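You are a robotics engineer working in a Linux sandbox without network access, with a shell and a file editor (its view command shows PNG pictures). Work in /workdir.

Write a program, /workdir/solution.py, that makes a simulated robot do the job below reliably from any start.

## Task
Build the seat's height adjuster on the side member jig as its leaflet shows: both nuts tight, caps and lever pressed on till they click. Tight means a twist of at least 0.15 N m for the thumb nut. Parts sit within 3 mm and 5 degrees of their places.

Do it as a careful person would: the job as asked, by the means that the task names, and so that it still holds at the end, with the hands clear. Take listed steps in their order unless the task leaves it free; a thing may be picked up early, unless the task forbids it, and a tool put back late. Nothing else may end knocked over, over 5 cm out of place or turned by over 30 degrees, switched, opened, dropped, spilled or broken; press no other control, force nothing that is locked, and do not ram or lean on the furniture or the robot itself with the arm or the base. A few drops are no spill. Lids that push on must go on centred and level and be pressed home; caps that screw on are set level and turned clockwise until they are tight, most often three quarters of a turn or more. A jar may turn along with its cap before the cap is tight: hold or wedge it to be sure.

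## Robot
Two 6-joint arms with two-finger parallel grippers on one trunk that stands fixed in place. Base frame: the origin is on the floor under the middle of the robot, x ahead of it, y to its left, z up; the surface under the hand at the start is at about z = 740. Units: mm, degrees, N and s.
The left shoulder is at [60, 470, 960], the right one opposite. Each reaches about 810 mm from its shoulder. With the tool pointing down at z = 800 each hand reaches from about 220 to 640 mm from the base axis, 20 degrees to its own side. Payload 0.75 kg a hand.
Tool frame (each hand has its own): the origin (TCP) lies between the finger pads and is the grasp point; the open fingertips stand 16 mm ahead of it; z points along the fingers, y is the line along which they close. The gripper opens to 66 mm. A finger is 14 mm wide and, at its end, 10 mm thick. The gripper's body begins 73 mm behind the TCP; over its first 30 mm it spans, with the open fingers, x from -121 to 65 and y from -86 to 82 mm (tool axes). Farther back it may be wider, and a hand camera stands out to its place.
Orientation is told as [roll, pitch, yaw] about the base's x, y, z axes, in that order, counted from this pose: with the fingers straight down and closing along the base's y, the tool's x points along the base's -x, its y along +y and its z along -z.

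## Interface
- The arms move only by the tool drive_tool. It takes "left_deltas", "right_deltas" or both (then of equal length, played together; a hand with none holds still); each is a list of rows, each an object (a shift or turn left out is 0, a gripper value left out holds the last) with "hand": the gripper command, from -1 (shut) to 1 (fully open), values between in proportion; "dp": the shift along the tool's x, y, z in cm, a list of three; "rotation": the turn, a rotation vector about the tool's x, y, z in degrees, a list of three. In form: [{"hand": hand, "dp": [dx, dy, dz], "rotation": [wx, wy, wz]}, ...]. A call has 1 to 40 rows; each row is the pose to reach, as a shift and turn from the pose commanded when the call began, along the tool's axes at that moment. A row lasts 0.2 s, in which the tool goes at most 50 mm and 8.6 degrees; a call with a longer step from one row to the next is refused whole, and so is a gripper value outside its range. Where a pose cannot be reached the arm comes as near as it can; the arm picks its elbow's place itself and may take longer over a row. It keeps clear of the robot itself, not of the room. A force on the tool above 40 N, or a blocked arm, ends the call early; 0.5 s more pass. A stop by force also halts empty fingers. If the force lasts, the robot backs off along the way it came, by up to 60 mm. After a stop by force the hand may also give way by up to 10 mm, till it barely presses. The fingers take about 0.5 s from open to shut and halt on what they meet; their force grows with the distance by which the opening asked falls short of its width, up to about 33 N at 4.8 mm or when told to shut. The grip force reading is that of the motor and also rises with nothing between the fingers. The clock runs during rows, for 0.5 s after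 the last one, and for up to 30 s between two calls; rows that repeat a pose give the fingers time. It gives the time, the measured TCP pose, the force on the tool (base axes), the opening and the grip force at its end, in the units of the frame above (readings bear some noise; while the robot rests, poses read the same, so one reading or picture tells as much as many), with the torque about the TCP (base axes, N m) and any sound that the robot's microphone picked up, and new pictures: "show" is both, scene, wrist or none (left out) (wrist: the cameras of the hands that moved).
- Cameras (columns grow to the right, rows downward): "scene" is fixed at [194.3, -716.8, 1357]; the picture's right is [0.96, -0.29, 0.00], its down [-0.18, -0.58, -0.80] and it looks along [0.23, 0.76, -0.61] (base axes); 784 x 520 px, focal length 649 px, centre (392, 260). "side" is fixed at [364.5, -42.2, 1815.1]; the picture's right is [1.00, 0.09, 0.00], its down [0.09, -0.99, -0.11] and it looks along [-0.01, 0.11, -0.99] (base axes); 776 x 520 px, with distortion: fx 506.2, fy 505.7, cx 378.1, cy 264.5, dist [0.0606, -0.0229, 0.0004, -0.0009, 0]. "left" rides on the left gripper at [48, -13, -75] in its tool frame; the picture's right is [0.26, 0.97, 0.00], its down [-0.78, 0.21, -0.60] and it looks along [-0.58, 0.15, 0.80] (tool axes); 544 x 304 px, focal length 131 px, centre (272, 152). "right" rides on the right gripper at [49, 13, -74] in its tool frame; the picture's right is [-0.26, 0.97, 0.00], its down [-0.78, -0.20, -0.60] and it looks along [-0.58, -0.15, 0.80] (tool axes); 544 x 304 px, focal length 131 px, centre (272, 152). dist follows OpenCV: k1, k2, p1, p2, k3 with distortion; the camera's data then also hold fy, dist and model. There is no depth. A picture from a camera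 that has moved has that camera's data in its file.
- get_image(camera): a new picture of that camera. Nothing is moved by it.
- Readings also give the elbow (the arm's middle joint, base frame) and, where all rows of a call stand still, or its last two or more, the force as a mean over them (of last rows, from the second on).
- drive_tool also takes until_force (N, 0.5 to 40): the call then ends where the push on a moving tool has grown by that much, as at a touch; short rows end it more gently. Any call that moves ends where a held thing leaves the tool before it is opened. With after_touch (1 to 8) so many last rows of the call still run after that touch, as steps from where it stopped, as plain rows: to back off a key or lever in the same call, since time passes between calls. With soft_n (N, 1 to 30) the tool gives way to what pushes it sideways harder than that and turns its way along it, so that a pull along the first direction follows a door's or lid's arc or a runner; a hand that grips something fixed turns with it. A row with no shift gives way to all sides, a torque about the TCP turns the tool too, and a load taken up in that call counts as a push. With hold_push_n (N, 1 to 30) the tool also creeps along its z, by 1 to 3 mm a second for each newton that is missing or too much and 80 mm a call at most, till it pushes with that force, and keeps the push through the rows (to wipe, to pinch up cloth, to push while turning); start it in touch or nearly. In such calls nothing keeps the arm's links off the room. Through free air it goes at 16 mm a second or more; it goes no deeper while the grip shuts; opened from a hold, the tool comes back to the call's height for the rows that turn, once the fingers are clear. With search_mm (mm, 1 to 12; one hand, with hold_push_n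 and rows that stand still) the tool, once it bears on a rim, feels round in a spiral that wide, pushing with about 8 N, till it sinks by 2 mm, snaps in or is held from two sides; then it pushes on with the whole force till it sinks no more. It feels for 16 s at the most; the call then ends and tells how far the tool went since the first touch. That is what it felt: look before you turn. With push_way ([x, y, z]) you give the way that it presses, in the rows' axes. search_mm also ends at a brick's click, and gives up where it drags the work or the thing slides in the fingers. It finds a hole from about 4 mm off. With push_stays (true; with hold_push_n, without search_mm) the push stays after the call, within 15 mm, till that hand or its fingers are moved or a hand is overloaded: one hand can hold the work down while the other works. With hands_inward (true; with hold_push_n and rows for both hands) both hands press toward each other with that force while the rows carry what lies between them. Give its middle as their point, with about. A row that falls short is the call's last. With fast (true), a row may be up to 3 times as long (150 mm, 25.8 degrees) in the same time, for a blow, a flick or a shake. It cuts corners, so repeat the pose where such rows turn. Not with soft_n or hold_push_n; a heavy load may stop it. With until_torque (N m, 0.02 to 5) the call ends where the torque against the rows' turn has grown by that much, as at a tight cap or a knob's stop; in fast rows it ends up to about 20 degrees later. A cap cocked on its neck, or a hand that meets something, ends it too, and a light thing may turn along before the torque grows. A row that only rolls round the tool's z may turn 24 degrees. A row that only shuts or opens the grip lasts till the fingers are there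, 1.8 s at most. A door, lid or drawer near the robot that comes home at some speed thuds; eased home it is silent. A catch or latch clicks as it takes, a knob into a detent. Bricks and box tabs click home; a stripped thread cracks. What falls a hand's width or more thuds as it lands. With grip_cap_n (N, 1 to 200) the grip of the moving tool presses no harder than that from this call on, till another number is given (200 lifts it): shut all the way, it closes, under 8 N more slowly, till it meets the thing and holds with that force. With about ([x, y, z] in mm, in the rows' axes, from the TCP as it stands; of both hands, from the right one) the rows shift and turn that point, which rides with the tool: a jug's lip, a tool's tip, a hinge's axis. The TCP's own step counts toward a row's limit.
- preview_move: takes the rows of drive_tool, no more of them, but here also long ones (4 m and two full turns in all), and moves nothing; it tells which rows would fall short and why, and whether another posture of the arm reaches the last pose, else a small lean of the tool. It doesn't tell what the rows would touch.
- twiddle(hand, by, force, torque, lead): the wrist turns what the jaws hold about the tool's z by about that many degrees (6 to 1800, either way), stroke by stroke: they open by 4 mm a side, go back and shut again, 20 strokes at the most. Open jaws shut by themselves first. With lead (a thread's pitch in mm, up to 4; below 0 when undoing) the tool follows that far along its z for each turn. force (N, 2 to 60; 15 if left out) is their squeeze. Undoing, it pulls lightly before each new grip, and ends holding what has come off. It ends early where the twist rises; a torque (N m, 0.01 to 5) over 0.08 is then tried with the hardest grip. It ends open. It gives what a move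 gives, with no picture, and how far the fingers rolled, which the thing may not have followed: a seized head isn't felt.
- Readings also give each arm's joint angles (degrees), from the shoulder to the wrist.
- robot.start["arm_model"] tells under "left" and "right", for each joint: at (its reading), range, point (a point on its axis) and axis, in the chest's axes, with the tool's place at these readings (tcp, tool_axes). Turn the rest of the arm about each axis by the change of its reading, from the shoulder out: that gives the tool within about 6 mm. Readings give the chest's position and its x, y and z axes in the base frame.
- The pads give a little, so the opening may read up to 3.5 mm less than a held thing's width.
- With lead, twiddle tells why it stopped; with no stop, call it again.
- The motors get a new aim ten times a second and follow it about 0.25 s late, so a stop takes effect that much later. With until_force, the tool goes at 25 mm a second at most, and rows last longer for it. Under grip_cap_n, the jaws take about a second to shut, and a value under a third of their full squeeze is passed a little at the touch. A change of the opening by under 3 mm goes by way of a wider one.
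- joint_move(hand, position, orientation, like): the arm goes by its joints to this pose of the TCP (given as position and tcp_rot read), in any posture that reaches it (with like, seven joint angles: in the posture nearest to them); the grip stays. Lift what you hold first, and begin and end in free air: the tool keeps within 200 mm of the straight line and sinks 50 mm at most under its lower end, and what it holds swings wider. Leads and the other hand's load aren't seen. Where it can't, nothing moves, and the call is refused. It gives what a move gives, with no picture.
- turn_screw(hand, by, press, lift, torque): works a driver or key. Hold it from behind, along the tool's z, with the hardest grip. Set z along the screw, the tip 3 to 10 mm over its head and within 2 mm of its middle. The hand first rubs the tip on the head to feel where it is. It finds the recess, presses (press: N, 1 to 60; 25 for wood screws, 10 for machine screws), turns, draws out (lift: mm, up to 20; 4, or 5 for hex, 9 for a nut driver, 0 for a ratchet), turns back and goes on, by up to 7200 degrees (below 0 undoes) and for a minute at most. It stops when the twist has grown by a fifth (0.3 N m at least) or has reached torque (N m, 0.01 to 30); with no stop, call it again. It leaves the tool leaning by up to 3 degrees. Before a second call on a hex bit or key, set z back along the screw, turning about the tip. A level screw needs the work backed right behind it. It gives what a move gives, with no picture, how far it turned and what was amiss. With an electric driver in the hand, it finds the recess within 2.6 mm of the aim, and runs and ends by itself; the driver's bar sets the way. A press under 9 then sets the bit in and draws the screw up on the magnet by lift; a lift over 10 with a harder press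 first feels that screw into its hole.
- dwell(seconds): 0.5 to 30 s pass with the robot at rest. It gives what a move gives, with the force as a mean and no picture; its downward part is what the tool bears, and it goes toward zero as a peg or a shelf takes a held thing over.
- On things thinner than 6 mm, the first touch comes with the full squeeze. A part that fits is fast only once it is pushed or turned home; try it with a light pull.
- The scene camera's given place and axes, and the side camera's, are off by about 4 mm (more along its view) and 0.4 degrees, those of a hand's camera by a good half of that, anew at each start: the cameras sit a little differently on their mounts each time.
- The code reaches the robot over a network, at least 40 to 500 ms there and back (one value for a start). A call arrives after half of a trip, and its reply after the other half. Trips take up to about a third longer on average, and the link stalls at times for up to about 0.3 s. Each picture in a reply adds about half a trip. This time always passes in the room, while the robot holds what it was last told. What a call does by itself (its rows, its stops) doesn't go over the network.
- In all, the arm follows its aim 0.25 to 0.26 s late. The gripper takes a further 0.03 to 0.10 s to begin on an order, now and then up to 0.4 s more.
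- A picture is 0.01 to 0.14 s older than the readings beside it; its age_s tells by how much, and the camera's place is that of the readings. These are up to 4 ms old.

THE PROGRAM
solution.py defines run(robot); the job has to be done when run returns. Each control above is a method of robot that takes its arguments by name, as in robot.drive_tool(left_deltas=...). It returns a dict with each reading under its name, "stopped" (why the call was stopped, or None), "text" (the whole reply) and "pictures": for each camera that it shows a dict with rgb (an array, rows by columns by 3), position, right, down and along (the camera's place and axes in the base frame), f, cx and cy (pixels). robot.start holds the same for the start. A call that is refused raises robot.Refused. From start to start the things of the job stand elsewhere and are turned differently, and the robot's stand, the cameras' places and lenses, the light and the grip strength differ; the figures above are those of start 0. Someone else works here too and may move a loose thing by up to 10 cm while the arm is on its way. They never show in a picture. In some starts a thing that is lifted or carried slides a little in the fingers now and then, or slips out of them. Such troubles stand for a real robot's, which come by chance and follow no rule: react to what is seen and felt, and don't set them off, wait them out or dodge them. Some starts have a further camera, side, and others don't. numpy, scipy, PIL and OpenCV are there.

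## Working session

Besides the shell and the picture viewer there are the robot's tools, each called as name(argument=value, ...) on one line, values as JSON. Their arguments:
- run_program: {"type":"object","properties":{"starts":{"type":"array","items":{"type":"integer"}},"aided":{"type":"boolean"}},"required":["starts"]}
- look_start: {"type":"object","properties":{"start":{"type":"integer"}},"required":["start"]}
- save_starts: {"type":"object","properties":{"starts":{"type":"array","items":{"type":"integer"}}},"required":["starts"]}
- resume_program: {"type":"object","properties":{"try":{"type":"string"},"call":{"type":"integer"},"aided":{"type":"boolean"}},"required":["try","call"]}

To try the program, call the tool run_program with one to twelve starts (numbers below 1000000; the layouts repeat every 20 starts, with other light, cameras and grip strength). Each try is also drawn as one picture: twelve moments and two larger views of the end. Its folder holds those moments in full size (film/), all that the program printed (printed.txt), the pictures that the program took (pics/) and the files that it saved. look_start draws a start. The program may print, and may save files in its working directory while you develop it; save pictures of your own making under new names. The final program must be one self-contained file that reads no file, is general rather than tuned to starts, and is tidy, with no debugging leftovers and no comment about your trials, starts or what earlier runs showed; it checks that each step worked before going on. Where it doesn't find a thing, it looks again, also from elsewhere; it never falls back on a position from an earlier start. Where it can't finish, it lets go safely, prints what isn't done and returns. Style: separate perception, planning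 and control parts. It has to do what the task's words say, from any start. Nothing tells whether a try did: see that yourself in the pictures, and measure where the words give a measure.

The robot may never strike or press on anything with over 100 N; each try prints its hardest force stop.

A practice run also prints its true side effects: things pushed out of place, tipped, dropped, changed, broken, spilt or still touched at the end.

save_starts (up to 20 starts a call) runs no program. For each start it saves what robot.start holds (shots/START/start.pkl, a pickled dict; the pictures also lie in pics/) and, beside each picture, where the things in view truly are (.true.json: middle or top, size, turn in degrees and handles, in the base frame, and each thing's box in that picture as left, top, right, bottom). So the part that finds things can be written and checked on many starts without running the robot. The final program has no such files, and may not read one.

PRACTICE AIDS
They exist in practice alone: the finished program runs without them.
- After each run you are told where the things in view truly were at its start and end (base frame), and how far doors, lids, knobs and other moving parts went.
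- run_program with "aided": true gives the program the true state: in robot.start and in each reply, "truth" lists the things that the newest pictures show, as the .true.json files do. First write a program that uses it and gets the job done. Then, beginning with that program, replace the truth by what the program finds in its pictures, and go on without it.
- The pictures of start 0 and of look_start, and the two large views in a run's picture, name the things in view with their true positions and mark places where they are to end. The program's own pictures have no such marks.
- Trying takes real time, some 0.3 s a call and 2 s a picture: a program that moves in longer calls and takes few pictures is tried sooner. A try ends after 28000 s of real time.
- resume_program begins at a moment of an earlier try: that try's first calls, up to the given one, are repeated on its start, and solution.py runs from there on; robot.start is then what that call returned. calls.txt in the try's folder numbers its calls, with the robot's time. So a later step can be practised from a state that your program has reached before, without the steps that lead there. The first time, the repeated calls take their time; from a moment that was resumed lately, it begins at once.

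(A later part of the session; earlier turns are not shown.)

run_program(starts=[0,313,305,317])

```text
start 0: the program crashed; ended at 126 s after 50 calls; force stops 0; side effects: lift nut0 is still touched; picture: runs/030_start0/film.png
truly, at the start (base frame, mm): pivot bush middle [364.0, 300.0, 745.0], turned 172.0 degrees; pivot bush middle [306.0, 288.0, 745.0], turned -123.0 degrees; front link middle [505.0, 277.0, 755.0], turned -79.0 degrees; toothed link middle [537.0, 100.0, 755.0], turned -79.0 degrees; ratchet unit middle [524.0, -85.0, 760.0], turned -94.0 degrees; retaining cap middle [277.0, 397.0, 747.0], turned 39.0 degrees; retaining cap middle [333.0, 370.0, 747.0], turned -93.0 degrees; retaining cap middle [380.0, 247.0, 747.0], turned 2.0 degrees; retaining cap middle [255.0, 311.0, 747.0], turned -93.0 degrees; thumb nut middle [398.0, -147.0, 748.0], turned -121.0 degrees; thumb nut middle [354.0, -314.0, 748.0], turned 51.0 degrees; height lever middle [569.0, -170.0, 748.0], turned -13.0 degrees; hub cap middle [317.0, -188.0, 747.0], turned -75.0 degrees; link pad middle [523.0, 182.0, 746.0], turned -79.0 degrees; height adjuster leaflet middle [725.0, 135.0, 873.0], turned -90.0 degrees
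truly, at the end (base frame, mm): pivot bush middle [364.0, 300.0, 745.0], turned 172.0 degrees; pivot bush middle [306.0, 288.0, 745.0], turned -123.0 degrees; front link middle [505.0, 277.0, 755.0], turned -79.0 degrees; toothed link middle [537.0, 100.0, 755.0], turned -79.0 degrees; ratchet unit middle [524.0, -85.0, 760.0], turned -94.0 degrees; retaining cap middle [277.0, 397.0, 747.0], turned 39.0 degrees; retaining cap middle [333.0, 370.0, 747.0], turned -93.0 degrees; retaining cap middle [380.0, 247.0, 747.0], turned 2.0 degrees; retaining cap middle [255.0, 311.0, 747.0], turned -93.0 degrees; thumb nut middle [284.0, -165.0, 765.0], turned 86.0 degrees; thumb nut middle [354.0, -314.0, 748.0], turned 51.0 degrees; height lever middle [569.0, -170.0, 748.0], turned -13.0 degrees; hub cap middle [317.0, -188.0, 747.0], turned -75.0 degrees; knurled nut middle [545.0, -420.0, 748.0], turned 90.0 degrees; link pad middle [523.0, 182.0, 746.0], turned -79.0 degrees
Traceback (most recent call last):
  File "solution.py", line 2218, in run
    p=topple(job,a,A,rng);S.loose.remove(p);rescue(job,p.middle+(20,20,0))
  File "solution.py", line 2194, in topple
    H.put_down(H.pick(part,leg));del H.find,H.confirm
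    ~~~~~~~~~~^^^^^^^^^^^^^^^^^^
  File "solution.py", line 1767, in put_down
    self.watch(load)
    ~~~~~~~~~~^^^^^^
  File "solution.py", line 1731, in watch
    if not self.scene.track(part, view) or part.agreement < before - 0.15:
           ~~~~~~~~~~~~~~~~^^^^^^^^^^^^
  File "solution.py", line 2158, in _tracked
    LOG[view.index].setdefault('parts',[]).append((KINDS.index(part.kind),inverse(view.camera)@at))
                                                   ~~~~~~~~~~~^^^^^^^^^^^
ValueError: tuple.index(x): x not in tuple

start 313: the program crashed; ended at 151 s after 74 calls; force stops 0; side effects: lift nut0 is still touched; picture: runs/030_start313/film.png
truly, at the start (base frame, mm): pivot bush middle [314.0, 354.0, 745.0], turned -126.0 degrees; pivot bush middle [430.0, 306.0, 745.0], turned -75.0 degrees; front link middle [559.0, 309.0, 755.0], turned -96.0 degrees; toothed link middle [540.0, 131.0, 755.0], turned -96.0 degrees; ratchet unit middle [542.0, -28.0, 760.0], turned -109.0 degrees; retaining cap middle [356.0, 263.0, 747.0], turned -170.0 degrees; retaining cap middle [290.0, 267.0, 747.0], turned -116.0 degrees; retaining cap middle [407.0, 354.0, 747.0], turned 11.0 degrees; retaining cap middle [257.0, 147.0, 747.0], turned 116.0 degrees; thumb nut middle [564.0, -173.0, 748.0], turned -100.0 degrees; thumb nut middle [445.0, -270.0, 748.0], turned -132.0 degrees; height lever middle [477.0, -124.0, 748.0], turned 0.0 degrees; hub cap middle [352.0, -248.0, 747.0], turned -20.0 degrees; link pad middle [549.0, 213.0, 746.0], turned -96.0 degrees
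truly, at the end (base frame, mm): pivot bush middle [314.0, 354.0, 745.0], turned -126.0 degrees; pivot bush middle [430.0, 306.0, 745.0], turned -75.0 degrees; front link middle [559.0, 309.0, 755.0], turned -96.0 degrees; toothed link middle [540.0, 131.0, 755.0], turned -96.0 degrees; ratchet unit middle [542.0, -28.0, 760.0], turned -109.0 degrees; retaining cap middle [356.0, 263.0, 747.0], turned -170.0 degrees; retaining cap middle [290.0, 267.0, 747.0], turned -116.0 degrees; retaining cap middle [407.0, 354.0, 747.0], turned 11.0 degrees; retaining cap middle [257.0, 147.0, 747.0], turned 116.0 degrees; thumb nut middle [445.0, -169.0, 764.0], turned 80.0 degrees; thumb nut middle [445.0, -270.0, 748.0], turned -132.0 degrees; height lever middle [477.0, -124.0, 748.0], turned 0.0 degrees; hub cap middle [352.0, -248.0, 747.0], turned -20.0 degrees; knurled nut middle [545.0, -420.0, 748.0], turned 90.0 degrees; gearbox cover middle [549.0, -510.0, 748.0], turned -90.0 degrees; link pad middle [549.0, 213.0, 746.0], turned -96.0 degrees
Traceback (most recent call last):
  File "solution.py", line 2218, in run
    p=topple(job,a,A,rng);S.loose.remove(p);rescue(job,p.middle+(20,20,0))
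  File "solution.py", line 2194, in topple
    H.put_down(H.pick(part,leg));del H.find,H.confirm
    ~~~~~~~~~~^^^^^^^^^^^^^^^^^^
  File "solution.py", line 1767, in put_down
    self.watch(load)
    ~~~~~~~~~~^^^^^^
  File "solution.py", line 1731, in watch
    if not self.scene.track(part, view) or part.agreement < before - 0.15:
           ~~~~~~~~~~~~~~~~^^^^^^^^^^^^
  File "solution.py", line 2158, in _tracked
    LOG[view.index].setdefault('parts',[]).append((KINDS.index(part.kind),inverse(view.camera)@at))
                                                   ~~~~~~~~~~~^^^^^^^^^^^
ValueError: tuple.index(x): x not in tuple

start 305: the program crashed; ended at 162 s after 59 calls; force stops 0; side effects: lift nut1 is still touched; picture: runs/030_start305/film.png
truly, at the start (base frame, mm): pivot bush middle [378.0, 396.0, 745.0], turned 61.0 degrees; pivot bush middle [452.0, 272.0, 745.0], turned 166.0 degrees; front link middle [555.0, 260.0, 755.0], turned -95.0 degrees; toothed link middle [537.0, 81.0, 755.0], turned -95.0 degrees; ratchet unit middle [539.0, -110.0, 760.0], turned -40.0 degrees; retaining cap middle [453.0, 321.0, 747.0], turned -50.0 degrees; retaining cap middle [284.0, 322.0, 747.0], turned -119.0 degrees; retaining cap middle [343.0, 326.0, 747.0], turned -172.0 degrees; retaining cap middle [578.0, 388.0, 747.0], turned 31.0 degrees; thumb nut middle [546.0, -220.0, 748.0], turned 19.0 degrees; thumb nut middle [249.0, -18.0, 748.0], turned 154.0 degrees; height lever middle [425.0, -218.0, 748.0], turned -82.0 degrees; hub cap middle [302.0, -122.0, 747.0], turned -103.0 degrees; link pad middle [546.0, 163.0, 746.0], turned -95.0 degrees; height adjuster leaflet middle [739.0, 60.0, 873.0], turned -93.0 degrees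; knurled nut middle [545.0, -420.0, 748.0], turned 90.0 degrees
truly, at the end (base frame, mm): pivot bush middle [378.0, 396.0, 745.0], turned 61.0 degrees; pivot bush middle [452.0, 272.0, 745.0], turned 166.0 degrees; front link middle [555.0, 260.0, 755.0], turned -95.0 degrees; toothed link middle [537.0, 81.0, 755.0], turned -95.0 degrees; ratchet unit middle [539.0, -110.0, 760.0], turned -40.0 degrees; retaining cap middle [453.0, 321.0, 747.0], turned -50.0 degrees; retaining cap middle [284.0, 322.0, 747.0], turned -119.0 degrees; retaining cap middle [343.0, 326.0, 747.0], turned -172.0 degrees; retaining cap middle [578.0, 388.0, 747.0], turned 31.0 degrees; thumb nut middle [546.0, -220.0, 748.0], turned 19.0 degrees; thumb nut middle [319.0, -163.0, 764.0], turned -5.0 degrees; height lever middle [425.0, -218.0, 748.0], turned -82.0 degrees; hub cap middle [302.0, -122.0, 747.0], turned -103.0 degrees; knurled nut middle [545.0, -420.0, 748.0], turned 90.0 degrees; link pad middle [546.0, 163.0, 746.0], turned -95.0 degrees; gearbox cover middle [549.0, -510.0, 748.0], turned -90.0 degrees
Traceback (most recent call last):
  File "solution.py", line 2218, in run
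    p=topple(job,a,A,rng);S.loose.remove(p);rescue(job,p.middle+(20,20,0))
  File "solution.py", line 2194, in topple
    H.put_down(H.pick(part,leg));del H.find,H.confirm
    ~~~~~~~~~~^^^^^^^^^^^^^^^^^^
  File "solution.py", line 1767, in put_down
    self.watch(load)
    ~~~~~~~~~~^^^^^^
  File "solution.py", line 1731, in watch
    if not self.scene.track(part, view) or part.agreement < before - 0.15:
           ~~~~~~~~~~~~~~~~^^^^^^^^^^^^
  File "solution.py", line 2158, in _tracked
    LOG[view.index].setdefault('parts',[]).append((KINDS.index(part.kind),inverse(view.camera)@at))
                                                   ~~~~~~~~~~~^^^^^^^^^^^
ValueError: tuple.index(x): x not in tuple

start 317: the program crashed; ended at 117 s after 53 calls; force stops 0; side effects: lift nut0 is still touched; picture: runs/030_start317/film.png
truly, at the start (base frame, mm): pivot bush middle [289.0, 163.0, 745.0], turned 85.0 degrees; pivot bush middle [293.0, 115.0, 745.0], turned 91.0 degrees; front link middle [558.0, 79.0, 755.0], turned -88.0 degrees; toothed link middle [563.0, -100.0, 755.0], turned -88.0 degrees; ratchet unit middle [563.0, -257.0, 760.0], turned -106.0 degrees; retaining cap middle [387.0, 143.0, 747.0], turned 87.0 degrees; retaining cap middle [407.0, 74.0, 747.0], turned 39.0 degrees; retaining cap middle [462.0, 91.0, 747.0], turned 42.0 degrees; retaining cap middle [580.0, 192.0, 747.0], turned -82.0 degrees; thumb nut middle [263.0, -71.0, 748.0], turned -159.0 degrees; thumb nut middle [453.0, -511.0, 748.0], turned -69.0 degrees; height lever middle [499.0, -416.0, 748.0], turned -43.0 degrees; hub cap middle [288.0, -340.0, 747.0], turned -61.0 degrees; link pad middle [561.0, -18.0, 746.0], turned -88.0 degrees
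truly, at the end (base frame, mm): pivot bush middle [289.0, 163.0, 745.0], turned 85.0 degrees; pivot bush middle [293.0, 115.0, 745.0], turned 91.0 degrees; front link middle [558.0, 79.0, 755.0], turned -88.0 degrees; toothed link middle [563.0, -100.0, 755.0], turned -88.0 degrees; ratchet unit middle [563.0, -257.0, 760.0], turned -106.0 degrees; retaining cap middle [387.0, 143.0, 747.0], turned 87.0 degrees; retaining cap middle [407.0, 74.0, 747.0], turned 39.0 degrees; retaining cap middle [462.0, 91.0, 747.0], turned 42.0 degrees; retaining cap middle [580.0, 192.0, 747.0], turned -82.0 degrees; thumb nut middle [306.0, 44.0, 753.0], turned -160.0 degrees; thumb nut middle [453.0, -511.0, 748.0], turned -69.0 degrees; height lever middle [499.0, -416.0, 748.0], turned -43.0 degrees; hub cap middle [288.0, -340.0, 747.0], turned -61.0 degrees; link pad middle [561.0, -18.0, 746.0], turned -88.0 degrees; orange work shirt middle [517.0, 680.0, 742.0]; height adjuster leaflet middle [737.0, -4.0, 873.0], turned -88.0 degrees
Traceback (most recent call last):
  File "solution.py", line 2218, in run
    p=topple(job,a,A,rng);S.loose.remove(p);rescue(job,p.middle+(20,20,0))
  File "solution.py", line 2194, in topple
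    H.put_down(H.pick(part,leg));del H.find,H.confirm
    ~~~~~~~~~~^^^^^^^^^^^^^^^^^^
  File "solution.py", line 1767, in put_down
    self.watch(load)
    ~~~~~~~~~~^^^^^^
  File "solution.py", line 1731, in watch
    if not self.scene.track(part, view) or part.agreement < before - 0.15:
           ~~~~~~~~~~~~~~~~^^^^^^^^^^^^
  File "solution.py", line 2158, in _tracked
    LOG[view.index].setdefault('parts',[]).append((KINDS.index(part.kind),inverse(view.camera)@at))
                                                   ~~~~~~~~~~~^^^^^^^^^^^
ValueError: tuple.index(x): x not in tuple
```

```bash
cd /workdir; ls; cat dev.py; cat x12.py; cat x9.py; cat build.py; wc -l src/*
```

```text
ba.pkl
ba.py
ba2.pkl
base.py
build.py
cal8.pkl
core.py
dev.py
dv.py
e1.py
e2.py
e3.py
e4.py
ed.py
f.sh
fing.py
fing2.py
fitlib.py
fr1.py
jigfit.py
jigs.pkl
kin1.pkl
kin1.py
kin2.py
kin3.py
lay.py
mont.py
nt.sh
pfit.py
pics
pins.py
pins2.py
ratchet.pkl
rect.py
runs
shots
solution.py
src
src_024
src_025
src_029
start0
t1.py
t10.out
t10.py
t10a.out
t11.py
t12.py
t13.py
t14.py
t15.py
t16.py
t17.py
t18.py
t19.py
t2.py
t20.py
t21.py
t22.py
t23.py
t24.py
t25.py
t26.py
t27.py
t28.py
t29.py
t3.py
t30.py
t31.py
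t32.py
t33.py
t34.py
t35.py
t36.py
t4.py
t5.py
t6.py
t7.py
t8.py
t9.py
v
v7.pkl
x1.py
x10.py
x11.py
x12.py
x2.py
x3.py
x4.py
x5.py
x6.py
x7.py
x8.py
x9.py
# ---- development hooks
import pickle as _pickle, time as _time
LOG=[];_T0=_time.time()
def note(*a):
    with open('notes.txt','a') as f: print(len(LOG),*[np.round(x,2) if isinstance(x,(np.ndarray,float,np.floating)) else x for x in a],file=f)
np.set_printoptions(precision=2,suppress=True,linewidth=200)
_call=Rig.call;NCALL=[0]
def _logged(self,control,**k):
    r=_call(self,control,**k);NCALL[0]+=1
    LOG.append(dict(kind='call',n=NCALL[0],control=control,args=k,reply={a:b for a,b in r.items() if a not in('pictures',)}));return r
Rig.call=_logged
_look=Arm.look
def _looked(self):
    v=_look(self);v.index=len(LOG)
    LOG.append(dict(kind='view',n=NCALL[0],side=self.side,picture=dict(rgb=v.rgb,f=v.focal,cx=v.centre[0]+.5,cy=v.centre[1]+.5),joints=v.joints,gap=v.gap,camera=v.camera,values=self.calibration.values.copy()));return v
Arm.look=_looked
_pic=Rig.picture
def _counted(self,side): NCALL[0]+=1;return _pic(self,side)
Rig.picture=_counted
def save(rig):
    st=dict(rig.robot.start);st['pictures']={k:{a:b for a,b in p.items() if a!='rgb'} for k,p in st.get('pictures',{}).items()}
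    _pickle.dump(dict(log=LOG,start=st,values=rig.calibration.values,sightings=rig.calibration.sightings),open('log.pkl','wb'));note('wall',_time.time()-_T0,'t',rig.reply['t'])
_track=Scene.track
def _tracked(self,part,view,*a):
    p0=part.pose.copy();t=Part(part.kind,p0,1,part.doubt.copy());t.loosen(.3,.1);ag,sh,at,_=t.fit(view,self.things(part),*a);ok=_track(self,part,view,*a);d=twist_between(p0,at)
    LOG[view.index].setdefault('parts',[]).append((KINDS.index(part.kind),inverse(view.camera)@at))
    note('  track',view.index,part.kind.name,ok,ag,sh,d[:3],d[3:]/DEG,'z',at[2,3]-TABLE_Z,'gap',view.gap);return ok
Scene.track=_tracked
import base64 as _b64,zlib as _zl
def checkpoint(job,tag):
    C=job.rig.calibration;S=job.scene;pp=lambda L:[(KINDS.index(p.kind),p.pose,p.weight,p.doubt) for p in L]
    st=dict(call=NCALL[0],start={k:v for k,v in START[0].items() if k!='pictures'},pictures={h:{a:b for a,b in START[0]['pictures'][h].items() if a!='rgb'} for h in SIDES},active=job.rig.active.side,values=C.values,cov=C.covariance,sightings=C.sightings,loose=pp(S.loose),mounted=pp(S.mounted),table=np.packbits(S.table),pad=np.packbits(S.pad),arms={h:(a.command,a.parked) for h,a in job.rig.arms.items()})
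    open(f'ck_{tag}.txt','w').write(_b64.b64encode(_zl.compress(_pickle.dumps(st))).decode());note('CHECKPOINT',tag,'call',NCALL[0])
START=[None]
class _Resumed:
    def __init__(s,robot,start): s._r=robot;s.start=start
    def __getattr__(s,k): return getattr(s._r,k)
def make_job(robot):
    if 'STATE' not in globals(): START[0]=robot.start;return Job(robot)
    st=_pickle.loads(_zl.decompress(_b64.b64decode(STATE)));s0=START[0]=st['start']
    s0['pictures']=st['pictures']
    job=Job(_Resumed(robot,s0));job.rig.reply=robot.start if 'left_position' in robot.start else robot.dwell(seconds=.5)
    C=job.rig.calibration;S=job.scene;C.values,C.covariance,C.sightings=st['values'],st['cov'],st['sightings'];NCALL[0]=st['call']
    S.loose,S.mounted=[[Part(KINDS[k],*r) for k,*r in st[n]] for n in('loose','mounted')]
    S.table,S.pad=[np.pad(u:=np.unpackbits(st[n]).reshape(S.table.shape[0],-1)>0,((0,0),(S.table.shape[1]-u.shape[1],0))) for n in('table','pad')]
    job.rig.active=job.rig.arms[st['active']]
    for h,a in job.rig.arms.items(): a.command,a.parked=st['arms'][h]
    return job
def extra(r): return [l for l in r['text'].split('\n') if not l.startswith(('t:','left_','right_','chest','left joints','right joints'))]
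def topple(job,part,kind,rng):
    part.kind=kind
    if kind.period: part.pose=part.pose@level_pose(0,0,0,np.pi)
    P=Planner(job.scene,part);leg=P.righting();note('TOPPLE',leg.cost,leg.becomes is not None)
    if leg.becomes is LYING_NUT:
        rests=P.terrain.resting_places(LYING_NUT);rests=rests[rests[:,2,3]==TABLE_Z];T=rests@leg.tip@leg.placing
        ok=np.isfinite(strain(job.rig.calibration,leg.side,T))&(np.linalg.norm(rests[:,:3,3]-part.middle,axis=1)<200)&(P.terrain.crowding(T,30)==0)
        leg.rest=rests[rng.choice(np.flatnonzero(ok))]
    H=job.handler;H.find=lambda arm,p:p;H.confirm=lambda p,v:0
    if kind.period: H.watch=lambda l:0
    H.put_down(H.pick(part,leg));del H.find,H.confirm
    if kind.period: del H.watch
    return job.scene.loose[-1]
def rescue(job,near):
    job.last_seen=near;n=0;known=list(job.scene.loose_of(NUT))
    for _ in range(8):
        try:
            if job.lacks(NUT): job.surveyor.search(NUT,job.last_seen)
            part=min(job.scene.loose_of(NUT),key=lambda p:np.linalg.norm(p.middle-job.last_seen));job.last_seen=part.middle
            note('PART',['up','lying','upturned'][[NUT,LYING_NUT,UPTURNED_NUT].index(part.kind)],part.middle,yaw_of(part.pose)/DEG,part.agreement)
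            P=Planner(job.scene,part);leg=P.righting() if part.kind.righted else P.in_place()
            note('LEG',leg.side,leg.cost,np.arccos(-leg.picking[2,2])/DEG,leg.becomes is not None,None if leg.rest is None else leg.rest[:3,3])
            if not part.kind.righted: leg.rest=part.pose
            kind=part.kind;job.handler.put_down(job.handler.pick(part,leg));job.last_seen=job.scene.loose[-1].middle
            if kind is NUT: note('RESCUED',job.rig.reply['t']);return job.scene.loose[-1]
        except Hopeless: raise
        except Trouble as t: note('TROUBLE',t);job.handler.free_hand(NUT_SEATS[0])
    raise Trouble('not rescued')
def run(robot):
    job=make_job(robot);S=job.scene
    try:
        job.surveyor.survey();rng=np.random.default_rng(int(robot.start['left_position'][0]*10));checkpoint(job,0)
        A=replace(NUT,righted=LYING_NUT,grips=UPTURNED_NUT.grips);B=replace(LYING_NUT,righted=UPTURNED_NUT)
        a,b=S.loose_of(NUT)
        p=topple(job,a,A,rng);S.loose.remove(p);rescue(job,p.middle+(20,20,0))
        b=max(S.loose_of(NUT),key=lambda q:-np.linalg.norm(q.middle-b.middle))
        p=topple(job,b,A,rng)
        if rng.random()<.5:
            p.pose=p.pose@level_pose(0,0,0,np.pi);p=topple(job,p,B,rng)
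        S.loose.remove(p);p=rescue(job,p.middle+(-20,20,0))
        P=Planner(S,p);leg=P.in_place();leg.rest=job.rig.calibration.jig@level_pose(*[(-37,rng.uniform(-60,60),10),(30,rng.uniform(-50,30),26)][rng.integers(2)])
        l2=P.leg(p.pose,P.ways,P.way_prices,leg.rest,15);l2.rest=leg.rest;note('ONJIG',l2.cost,leg.rest[:3,3])
        if np.isfinite(l2.cost):
            job.handler.put_down(job.handler.pick(p,l2));p=S.loose.pop();rescue(job,p.middle+(-30,20,0))
    except Trouble as t: note('GAVE UP',t)
    finally: save(job.rig)
    job.to_do=[];job.finish()
def run(robot):
    job=make_job(robot)
    try:
        if 'STATE' not in globals(): job.surveyor.survey()
        del job.to_do[:len(job.scene.mounted)]
        while job.to_do:
            checkpoint(job,len(job.scene.mounted));job.mount(job.to_do[0]);job.to_do.pop(0)
    except Trouble as t: note('GAVE UP',t)
    finally:
        save(job.rig)
    job.finish()
import sys,glob
def core(upto='9'): return ''.join(open(f).read() for f in sorted(glob.glob('/workdir/src/s*.py')) if f.split('/')[-1][1]<=upto)
if __name__=='__main__':
    open('/workdir/core.py','w').write(core())
    open('/workdir/solution.py','w').write(core()+''.join('\n\n'+(f'STATE="{open(f).read()}"' if f.endswith('.txt') else open(f).read()) for f in sys.argv[1:]))
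   152 src/s0_common.py
   276 src/s1_shapes.py
   216 src/s2_vision.py
   299 src/s3_find.py
   313 src/s4_plan.py
   279 src/s5_control.py
   109 src/s6_survey.py
   348 src/s7_hand.py
   138 src/s8_job.py
  2130 total
```

```bash
cd /workdir; cat src/s0_common.py src/s1_shapes.py
```

```text
"""Builds the seat height adjuster on the side member jig, as its leaflet shows.

Perception  finds the jig and the parts in the hand cameras' pictures, and calibrates the
            arms against the jig.
Planning    chooses the hand, the grasp and the way for each part.
Control     moves the soft arms and works the grippers.
The job     takes the leaflet's steps in their order and checks each one.

Lengths are in mm and angles in radians. A pose is a 4 x 4 matrix; a twist is a shift followed
by a rotation vector.
"""
from contextlib import suppress
from copy import copy
from dataclasses import dataclass, field, replace
from functools import cached_property

import cv2
import numpy as np
from scipy.spatial.transform import Rotation

DEG = np.pi / 180
SIDES = ("left", "right")
TABLE_Z = 740.0
TOOL_DOWN = np.diag([-1.0, 1.0, -1.0])


class Trouble(Exception):
    """A step did not work as planned."""


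class Hopeless(Trouble):
    """A step cannot be done, however often it is tried."""


# ======================================================================================
# Geometry
# ======================================================================================

def turn(vector):
    return cv2.Rodrigues(np.asarray(vector, float))[0]


def pose(position=(0, 0, 0), axes=np.eye(3)):
    matrix = np.eye(4)
    matrix[:3, :3], matrix[:3, 3] = axes, position
    return matrix


def level_pose(x, y, z, yaw=0.0):
    return pose((x, y, z), turn((0, 0, yaw)))


def inverse(matrix):
    return pose(-matrix[:3, :3].T @ matrix[:3, 3], matrix[:3, :3].T)


def carry(matrix, points):
    return np.asarray(points, float) @ matrix[:3, :3].T + matrix[:3, 3]


def raised(matrix, height):
    return pose((0, 0, height)) @ matrix


def twisted(matrix, twist):
    """The pose after a twist along its own axes."""
    return matrix @ pose(twist[:3], turn(twist[3:]))


def twist_between(first, second):
    step = inverse(first) @ second
    return np.r_[step[:3, 3], Rotation.from_matrix(step[:3, :3]).as_rotvec()]


def adjoint(matrix):
    """Maps twists from the frame of a pose to the frame that the pose is given in."""
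    axes = matrix[:3, :3]
    return np.block([[axes, np.cross(matrix[:3, 3], axes.T).T], [np.zeros((3, 3)), axes]])


def yaw_of(matrix):
    return np.arctan2(matrix[1, 0], matrix[0, 0])


def wrapped(angle):
    return (angle + np.pi) % (2 * np.pi) - np.pi


def unit(vectors):
    return vectors / (np.linalg.norm(vectors, axis=-1, keepdims=True) + 1e-12)


def spread(shift, angle):
    """Covariance of a twist from its standard deviations in mm and degrees."""
    return np.diag(np.r_[np.ones(3) * shift, np.ones(3) * np.asarray(angle) * DEG] ** 2)


def read_pose(reply, side):
    axes = Rotation.from_euler("xyz", reply[side + "_tcp_rot"], degrees=True).as_matrix()
    return pose(reply[side + "_position"], axes @ TOOL_DOWN)


class Kinematics:
    """An arm with a ball wrist. Joints: waist, shoulder, elbow, forearm, pitch, roll."""

    def __init__(self, start, side):
        model = start["arm_model"][side]
        points = np.array(model["point"]) + np.round(start["chest position"])
        self.shoulder = points[1]
        self.upper_arm = np.linalg.norm(points[3] - points[1])
        self.forearm = np.linalg.norm(points[5] - points[3])
        self.longest_span = self.upper_arm + self.forearm
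        self.hand = np.linalg.norm(np.subtract(model["tcp"], model["point"][5]))

    def frames(self, joints):
        """The tool's pose, and the twist that each joint gives, in the base frame."""
        axes, point, twists = np.eye(3), self.shoulder, []
        lengths = (0, self.upper_arm, self.forearm, 0, self.hand, 0)
        for angle, axis, length in zip(joints, (2, 1, 1, 2, 1, 2), lengths):
            twists.append((point, axes[:, axis]))
            axes = axes @ turn(np.eye(3)[axis] * angle)
            point = point + length * axes[:, 2]
        points, directions = np.swapaxes(twists, 0, 1)
        return pose(point, axes), np.vstack([np.cross(points, directions).T, directions.T])

    def tool(self, joints):
        return self.frames(joints)[0]

    def wrist(self, tools):
        """From the shoulder to the wrist."""
        return tools[..., :3, 3] - self.hand * tools[..., :3, 2] - self.shoulder

    def joints(self, tools):
        """The elbow-up posture for poses; beyond its reach the arm is stretched toward them."""
        wrist = self.wrist(tools)
        x, y, z = np.moveaxis(wrist, -1, 0)
        a, b, span = self.upper_arm, self.forearm, np.linalg.norm(wrist, axis=-1)
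        waist, slope = np.arctan2(y, x), np.arctan2(np.hypot(x, y), z)
        upper = slope - np.arccos(np.minimum(1, (a * a + span * span - b * b) / (2 * a * span)))
        lower = slope + np.arccos(np.minimum(1, (b * b + span * span - a * a) / (2 * b * span)))
        forward, left, up = np.moveaxis(tools[..., :3, :3], (-2, -1), (0, 1))
        outward = np.cos(waist) * forward + np.sin(waist) * left
        aside = np.cos(waist) * left - np.sin(waist) * forward
        across = np.cos(lower) * outward - np.sin(lower) * up
        along = np.sin(lower) * outward + np.cos(lower) * up
        return np.stack([waist, upper, lower - upper, np.arctan2(aside[2], across[2]),
                         np.arccos(np.clip(along[2], -1, 1)), np.arctan2(along[1], -along[0])], -1)

    def leverage(self, joints):
        """The wrist's distance ahead of the shoulder and of the elbow, in half metres."""
        outer = self.forearm * np.sin(joints[..., 1] + joints[..., 2])
        return np.stack([outer + self.upper_arm * np.sin(joints[..., 1]), outer], -1) / 500


# ======================================================================================
# Perception: shapes of the jig, the parts and the fingers
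# ======================================================================================

def disc(x, y, radius, first=0, last=360):
    angles = np.linspace(first, last, 48, endpoint=last - first < 360) * DEG
    return np.c_[x + radius * np.cos(angles), y + radius * np.sin(angles)]


def box(x0, x1, y0, y1):
    return np.array([(x0, y0), (x1, y0), (x1, y1), (x0, y1)], float)


def hull(*outlines):
    return cv2.convexHull(np.vstack(outlines).astype(np.float32))[:, 0].astype(float)


def along_outline(outline, spacing):
    """Evenly spaced points on a closed outline, and its direction at each."""
    sides = np.roll(outline, -1, axis=0) - outline
    ends = np.r_[0, np.cumsum(np.linalg.norm(sides, axis=1))]
    count = max(8, int(ends[-1] / spacing))
    places = (np.arange(count) + 0.5) * ends[-1] / count
    index = np.searchsorted(ends, places) - 1
    directions = unit(sides[index])
    return outline[index] + directions * (places - ends[index])[:, None], directions


class Shape:
    """Flat-topped layers on a common foot: a height map, and points on the edges to look for.

    A layer is (outline, top, edges); a later one replaces the earlier ones where it lies.
    edges names the ends of its wall that show in a picture: "rim", "foot" or both. The walls
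    may begin at an overhang, above a narrower foot that does not show.
    """
    CELL = 0.25

    def __init__(self, layers, spacing=2.0, overhang=0.0):
        outlines = np.vstack([layer[0] for layer in layers])
        self.corner = outlines.min(0) - 2
        size = np.ceil((outlines.max(0) + 2 - self.corner) / self.CELL).astype(int)
        self.heights = np.zeros(size[::-1], np.float32)
        for outline, top, _ in layers:
            cells = np.round((outline - self.corner) / self.CELL * 16).astype(np.int32)
            cv2.fillPoly(self.heights, [cells], float(top), shift=4)
        self.core = cv2.erode(self.heights, np.ones((5, 5)))
        self.top = float(self.heights.max())
        points, directions = [], []
        for outline, _, edges in layers:
            places, ways = along_outline(np.asarray(outline, float), spacing)
            beside = [self.height_at(places + step * ways[:, ::-1] * (1, -1))
                      for step in (-0.4, 0.4)]
            low, high = np.sort(beside, axis=0)
            wall = high > low + 0.1
            for name, level in (("rim", high), ("foot", np.maximum(low, overhang))):
                if name in edges:
                    points.append(np.c_[places, level][wall])
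                    directions.append(np.c_[ways, 0 * level][wall])
        self.points, self.directions = np.vstack(points), np.vstack(directions)
        self.showing = len(self.points)
        self.outlines = [np.asarray(outline, float) for outline, top, _ in layers if top > 0]
        self.middle = (outlines.min(0) + outlines.max(0)) / 2
        self.radius = np.linalg.norm(outlines - self.middle, axis=1).max()

    def height_at(self, places, heights=None):
        cells = np.round((places[..., :2] - self.corner) / self.CELL).astype(int)
        rows, columns = self.heights.shape
        heights = self.heights if heights is None else heights
        return heights[cells[..., 1].clip(0, rows - 1), cells[..., 0].clip(0, columns - 1)]

    def hides(self, points, eye):
        """Which points lie behind the shape as seen from the eye, all in the shape's frame."""
        levels = np.arange(0.5, self.top, 1.0)
        share = (levels - points[:, 2:]) / np.maximum(eye[2] - points[:, 2:], 1)
        places = points[:, None] + share[..., None] * (eye - points)[:, None]
        return ((self.height_at(places, self.core) > levels) & (share > 0)).any(1)


class Roller(Shape):
    """A turned part on its side, made of drums (radius, start, end) along x.

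    Of its points only those on its outline show.
    """

    def __init__(self, *drums):
        self.drums, self.axis = drums, max(radius for radius, _, _ in drums)
        super().__init__([(box(start, end, -radius, radius), self.axis + radius, "rim")
                          for radius, start, end in drums])
        ring, points, directions = disc(0, 0, 1), [], []
        for radius, start, end in drums:
            for x in (start, *np.arange(start + 1, end, 1.4), end):
                points.append(np.insert(radius * ring + (0, self.axis), 0, x, axis=1))
                directions.append(np.insert(ring[:, ::-1] * (-1, 1), 0, 0, axis=1)
                                  if x in (start, end) else np.tile((1, 0, 0), (len(ring), 1)))
        self.points, self.directions, self.showing = np.vstack(points), np.vstack(directions), 90

    def hides(self, points, eye):
        """Which points lie inside its outline as seen from the eye."""
        rays, aside = eye - points, points[:, 1:] - (0, self.axis)
        nearest = -(aside * rays[:, 1:]).sum(1) / (rays[:, 1:] ** 2).sum(1)
        hidden = np.zeros(len(points), bool)
        for radius, start, end in self.drums:
            faces = (np.array([[start + 0.03], [end - 0.03]]) - points[:, 0]) / (rays[:, 0] + 1e-9)
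            passing = aside + rays[:, 1:] * np.clip(nearest, *np.sort(faces, axis=0))[:, None]
            hidden |= np.linalg.norm(passing, axis=1) < radius - 0.03
        return hidden


# The jig's frame: origin on the table under its middle, x away from the rail, y to the front pivot.
BASE_TOP = 10.0
MEMBER_TOP = BASE_TOP + 16
PIN_TOP = MEMBER_TOP + 20
STUD_TOP = MEMBER_TOP + 40
REAR_PIN, FRONT_PIN = (30, -85), (30, 115)
REAR_RAIL_PIN, FRONT_RAIL_PIN = (-65, -115), (-65, 85)
STUDS = ((66, -6), (-6, -6))
MEMBER_OUTLINE = np.array([
    (8.7, 145.9), (4.3, 60.5), (-23.7, 20.4), (-23.7, -41.3), (-2.2, -71.0), (-2.0, -129.7),
    (61.2, -129.6), (83.7, -60.4), (83.7, 30.8), (66.0, 70.4), (57.5, 146.1)])


def jig_shape():
    layers = [(box(-89.5, 89.5, -149.6, 149.6), BASE_TOP, "rim"),
              (box(-79.8, -50.3, -145.1, 139.9), MEMBER_TOP - 0.4, "rim"),
              (MEMBER_OUTLINE, MEMBER_TOP - 0.2, "rim"),
              (disc(35.8, 61.9, 10.9), BASE_TOP, "rim"),
              (disc(45.9, -112.1, 5.9), BASE_TOP, "rim")]
    layers += [(disc(x, y, 4.7), BASE_TOP + 0.55, "rim") for x in (-32, 82) for y in (-140, 140)]
    layers += [(box(-69, -61, y - 2.5, y + 2.5), MEMBER_TOP - 0.2, "rim")
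               for y in range(-85, 48, 11)]
    for pin in (REAR_RAIL_PIN, FRONT_RAIL_PIN):
        layers += [(disc(*pin, 11.7), MEMBER_TOP + 2, "rim"), (disc(*pin, 8), MEMBER_TOP + 9, "")]
    for pin in (REAR_PIN, FRONT_PIN, REAR_RAIL_PIN, FRONT_RAIL_PIN):
        layers += [(disc(*pin, 5), PIN_TOP - 2, ""), (disc(*pin, 3.3), PIN_TOP, "rim")]
    for stud in STUDS:
        layers += [(disc(*stud, 4), STUD_TOP - 1, ""), (disc(*stud, 2.9), STUD_TOP, "rim")]
    return Shape(layers, spacing=3.5)


JIG = jig_shape()
BOTH = "rim foot"
LINK_EYES = ((-49.8, 0, 0), (49.8, 0, 0))


def link_shape(*extras):
    """A bar with an eye at either end; the origin lies midway."""
    layers = [(box(-49.8, 49.8, -10.9, 10.9), 6, BOTH), *extras]
    for radius, top, edges in ((15.85, 6, BOTH), (8.6, 0, "rim")):
        layers += [(disc(x, 0, radius), top, edges) for x in (-49.8, 49.8)]
    return Shape(layers)


def ratchet_shape():
    layers = [(disc(0, 0, 26.7), 29.8, BOTH)]
    layers += [(hull(disc(0, 6, 10.6), disc(x, 12, 10.6)), 29.8, "rim") for x in (-36, 36)]
    layers += [(disc(x, 12, 4.65), 0, "rim") for x in (-36, 36)]
    return Shape(layers + [(box(-3.8, 3.8, -5.6, 5.6), 40.7, "rim")], overhang=11.7)


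def lever_shape():
    handle = hull(*[disc(x, y, 9) for x in (74, 119) for y in (-4.7, 4.7)])
    return Shape([(box(0, 70, -9.5, 9.5), 10, BOTH), (handle, 9.5, BOTH),
                  (disc(0, 0, 18.8), 16, BOTH), (disc(0, 0, 13.3), 11, "rim"),
                  (box(-6.9, 6.9, -4.9, 4.9), 0, "rim")])


def round_shape(*steps, overhang=0.0):
    return Shape([(disc(0, 0, radius), top, edges) for radius, top, edges in steps], 1.5, overhang)


def link_grips(*places):
    return tuple((x, 0, height, yaw, 22) for x in places for height in (-1.5, 1) for yaw in (0, 180))


def sector_grips(radius, width):
    x, y = disc(-49.8, 0, radius, -107.5, -107.5)[0]
    return tuple((x, y, height, yaw, width) for height in (-4.5, -1.5) for yaw in (72.5, -107.5))


def yellow(plan):
    return (plan.blue < -0.1) & (plan.red > 0.03) & (plan.red < 0.6)


def grey(plan):
    return ~plan.table & (plan.blue > 0.05) & (plan.red < 0.35)


@dataclass(eq=False)
class Kind:
    """A kind of part. Its frame lies at its foot."""
    name: str
    count: int
    shape: Shape
    colour: object          # picks its cells from a Plan
    grips: tuple            # (x, y, height of the fingertips, degrees of the hand's yaw, width)
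    period: float = 0.0     # the turn after which it looks the same; 0 if it is round
    bulk: float = 7.0       # the height at which its outline shows best
    stored: float = 0.0     # how far above the table it is laid out
    balance: tuple = (0, 0)  # where its weight acts
    holes: tuple = ((0, 0, 0),)
    pushes: tuple = ()      # like grips: where the fingertips press it home
    sag: float = 0.0        # how far its weight may draw the arm down
    makeshifts: tuple = ()  # grips that serve to bring it within reach, but hardly to mount it
    righted: object = None  # for a toppled part: the kind that a quarter turn about y makes of it

    @cached_property
    def spins(self):
        """The turns about its upright axis that leave it looking the same."""
        return np.array([level_pose(0, 0, 0, yaw) for yaw in
                         np.arange(0, 2 * np.pi - 0.01, self.period or 15 * DEG)])


BUSH = Kind("pivot bush", 2,
            round_shape((12, 2.3, "rim"), (8, 9, BOTH), (7, 10, ""), (5.25, 0, "rim")),
            lambda plan: (abs(plan.blue) < 0.08) & (plan.red > 0.08) & (plan.red < 0.35),
            ((0, 0, 3.6, 0, 16),), bulk=3)
CAP = Kind("retaining cap", 4, round_shape((11.8, 12.5, BOTH), (10, 14, "rim")),
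           lambda plan: (plan.red > 0.45) & (plan.blue > -0.35), ((0, 0, 4.0, 0, 24),),
           pushes=((0, 0, 14, 0, 0),))
NUT = Kind("thumb nut", 2, round_shape((10.6, 16, BOTH), (4.1, 0, "rim"), overhang=4),
           lambda plan: yellow(plan) | (~plan.table & (plan.shade > 0.25) & (plan.blue < 0.05)),
           ((0, 0, 5.0, 0, 21.5),), bulk=8)
HUB_CAP = Kind("hub cap", 1, round_shape((12.8, 12.3, BOTH), (11, 14, "rim")),
               lambda plan: grey(plan) & (plan.shade > -0.35), ((0, 0, 6.5, 0, 26),),
               pushes=((0, 0, 14, 0, 0),))
FRONT_LINK = Kind("front link", 1, link_shape(), lambda plan: grey(plan) & (plan.shade < -0.5),
                  link_grips(-12, 0, 12),
                  period=np.pi, bulk=4, stored=12, holes=LINK_EYES)
TOOTHED_LINK = Kind(
    "toothed link", 1,
    link_shape((hull(disc(-49.8, 0, 15.6), disc(-49.8, 0, 49.5, -131, -84)), 6, BOTH),
               (np.vstack([(-49.8, 0), disc(-49.8, 0, 52, -131, -84)]), 6, "")),
    yellow, link_grips(-20, -10), makeshifts=sector_grips(21, 35.5),
    period=2 * np.pi, bulk=4, stored=12, balance=(-22, -8), holes=LINK_EYES)
RATCHET = Kind("ratchet unit", 1, ratchet_shape(), grey,
               tuple((0, 0, 31, k * 90, (12, 8)[k % 2]) for k in range(4))
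               + tuple((0, 0, 17, yaw + half, 53) for yaw in range(-30, 31, 15)
                       for half in (0, 180)),
               period=2 * np.pi, bulk=24, holes=((-36, 12, 0), (36, 12, 0)), sag=9)
LEVER = Kind("height lever", 1, lever_shape(), lambda plan: grey(plan) & (plan.shade < -0.15),
             tuple((x, 0, 2.5, yaw, 19) for x in (38, 50) for yaw in (0, 180))
             + tuple((0, 0, 5, yaw, 37.6) for yaw in (-30, 30, 150, 210)),
             period=2 * np.pi, balance=(50, 0),
             pushes=tuple((0, 0, 16, yaw, 29) for yaw in range(0, 360, 15)))
KINDS = (BUSH, CAP, NUT, HUB_CAP, FRONT_LINK, TOOTHED_LINK, RATCHET, LEVER)
LYING_NUT = replace(NUT, shape=Roller((7.5, -7.8, -4.2), (10.6, -4.2, 7.7)), period=2 * np.pi,
                    righted=NUT, grips=tuple((-1, 0, 3.5, yaw, 21.5) for yaw in (0, 180)))
UPTURNED_NUT = replace(NUT, shape=round_shape((10.6, 12, BOTH), (7.5, 16, "rim"), (4.1, 0, "rim")),
                       righted=LYING_NUT, grips=tuple((-2, 0, 1.5, yaw, 21.5) for yaw in (0, 180)))

FINGERTIP_Z = 17.5
PINCH = np.array([1, 0, FINGERTIP_Z])
CAMERA_PLACE = {"left": (47.65, -12.6, -74.25), "right": (47.65, 12.6, -74.25)}


class Fingers:
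    """The fingers at one opening, in the tool's frame: their outline's edges, and their bulk."""

    def __init__(self, gap):
        face = gap / 2 + 0.16
        tip, heel = (7.78, face, FINGERTIP_Z), (-1.82, face, FINGERTIP_Z)
        back = (7.78, face + 2.33, FINGERTIP_Z)
        lines = ((tip, heel, 5, 0.8), (heel, (-18.09, face + 4.33, -30), 16, 0.8),
                 (back, (15.64, face + 17.81, -20), 12, 0.55))
        points = np.vstack([np.add(a, np.subtract(b, a) * np.linspace(1 / n, end, n)[:, None])
                            for a, b, n, end in lines])
        ways = np.vstack([np.tile(unit(np.subtract(b, a)), (n, 1)) for a, b, n, _ in lines])
        self.points = np.vstack([points, points * (1, -1, 1)])
        self.directions = np.vstack([ways, ways * (1, -1, 1)])
        blade = np.array([tip, heel, back, (-29, face + 7, -60), (20, face + 4, -40),
                          (20, face + 27, -42), (-29, face + 28, -60)])
        drum = np.array([(x, face + y, z) for y in (4, 42) for x, z in
                         ((28, -47), (23, -38), (5, -37), (-45, -70), (28, -66))])
        self.hulls = [hull * (1, sign, 1) for hull in (blade, drum) for sign in (1, -1)]
```

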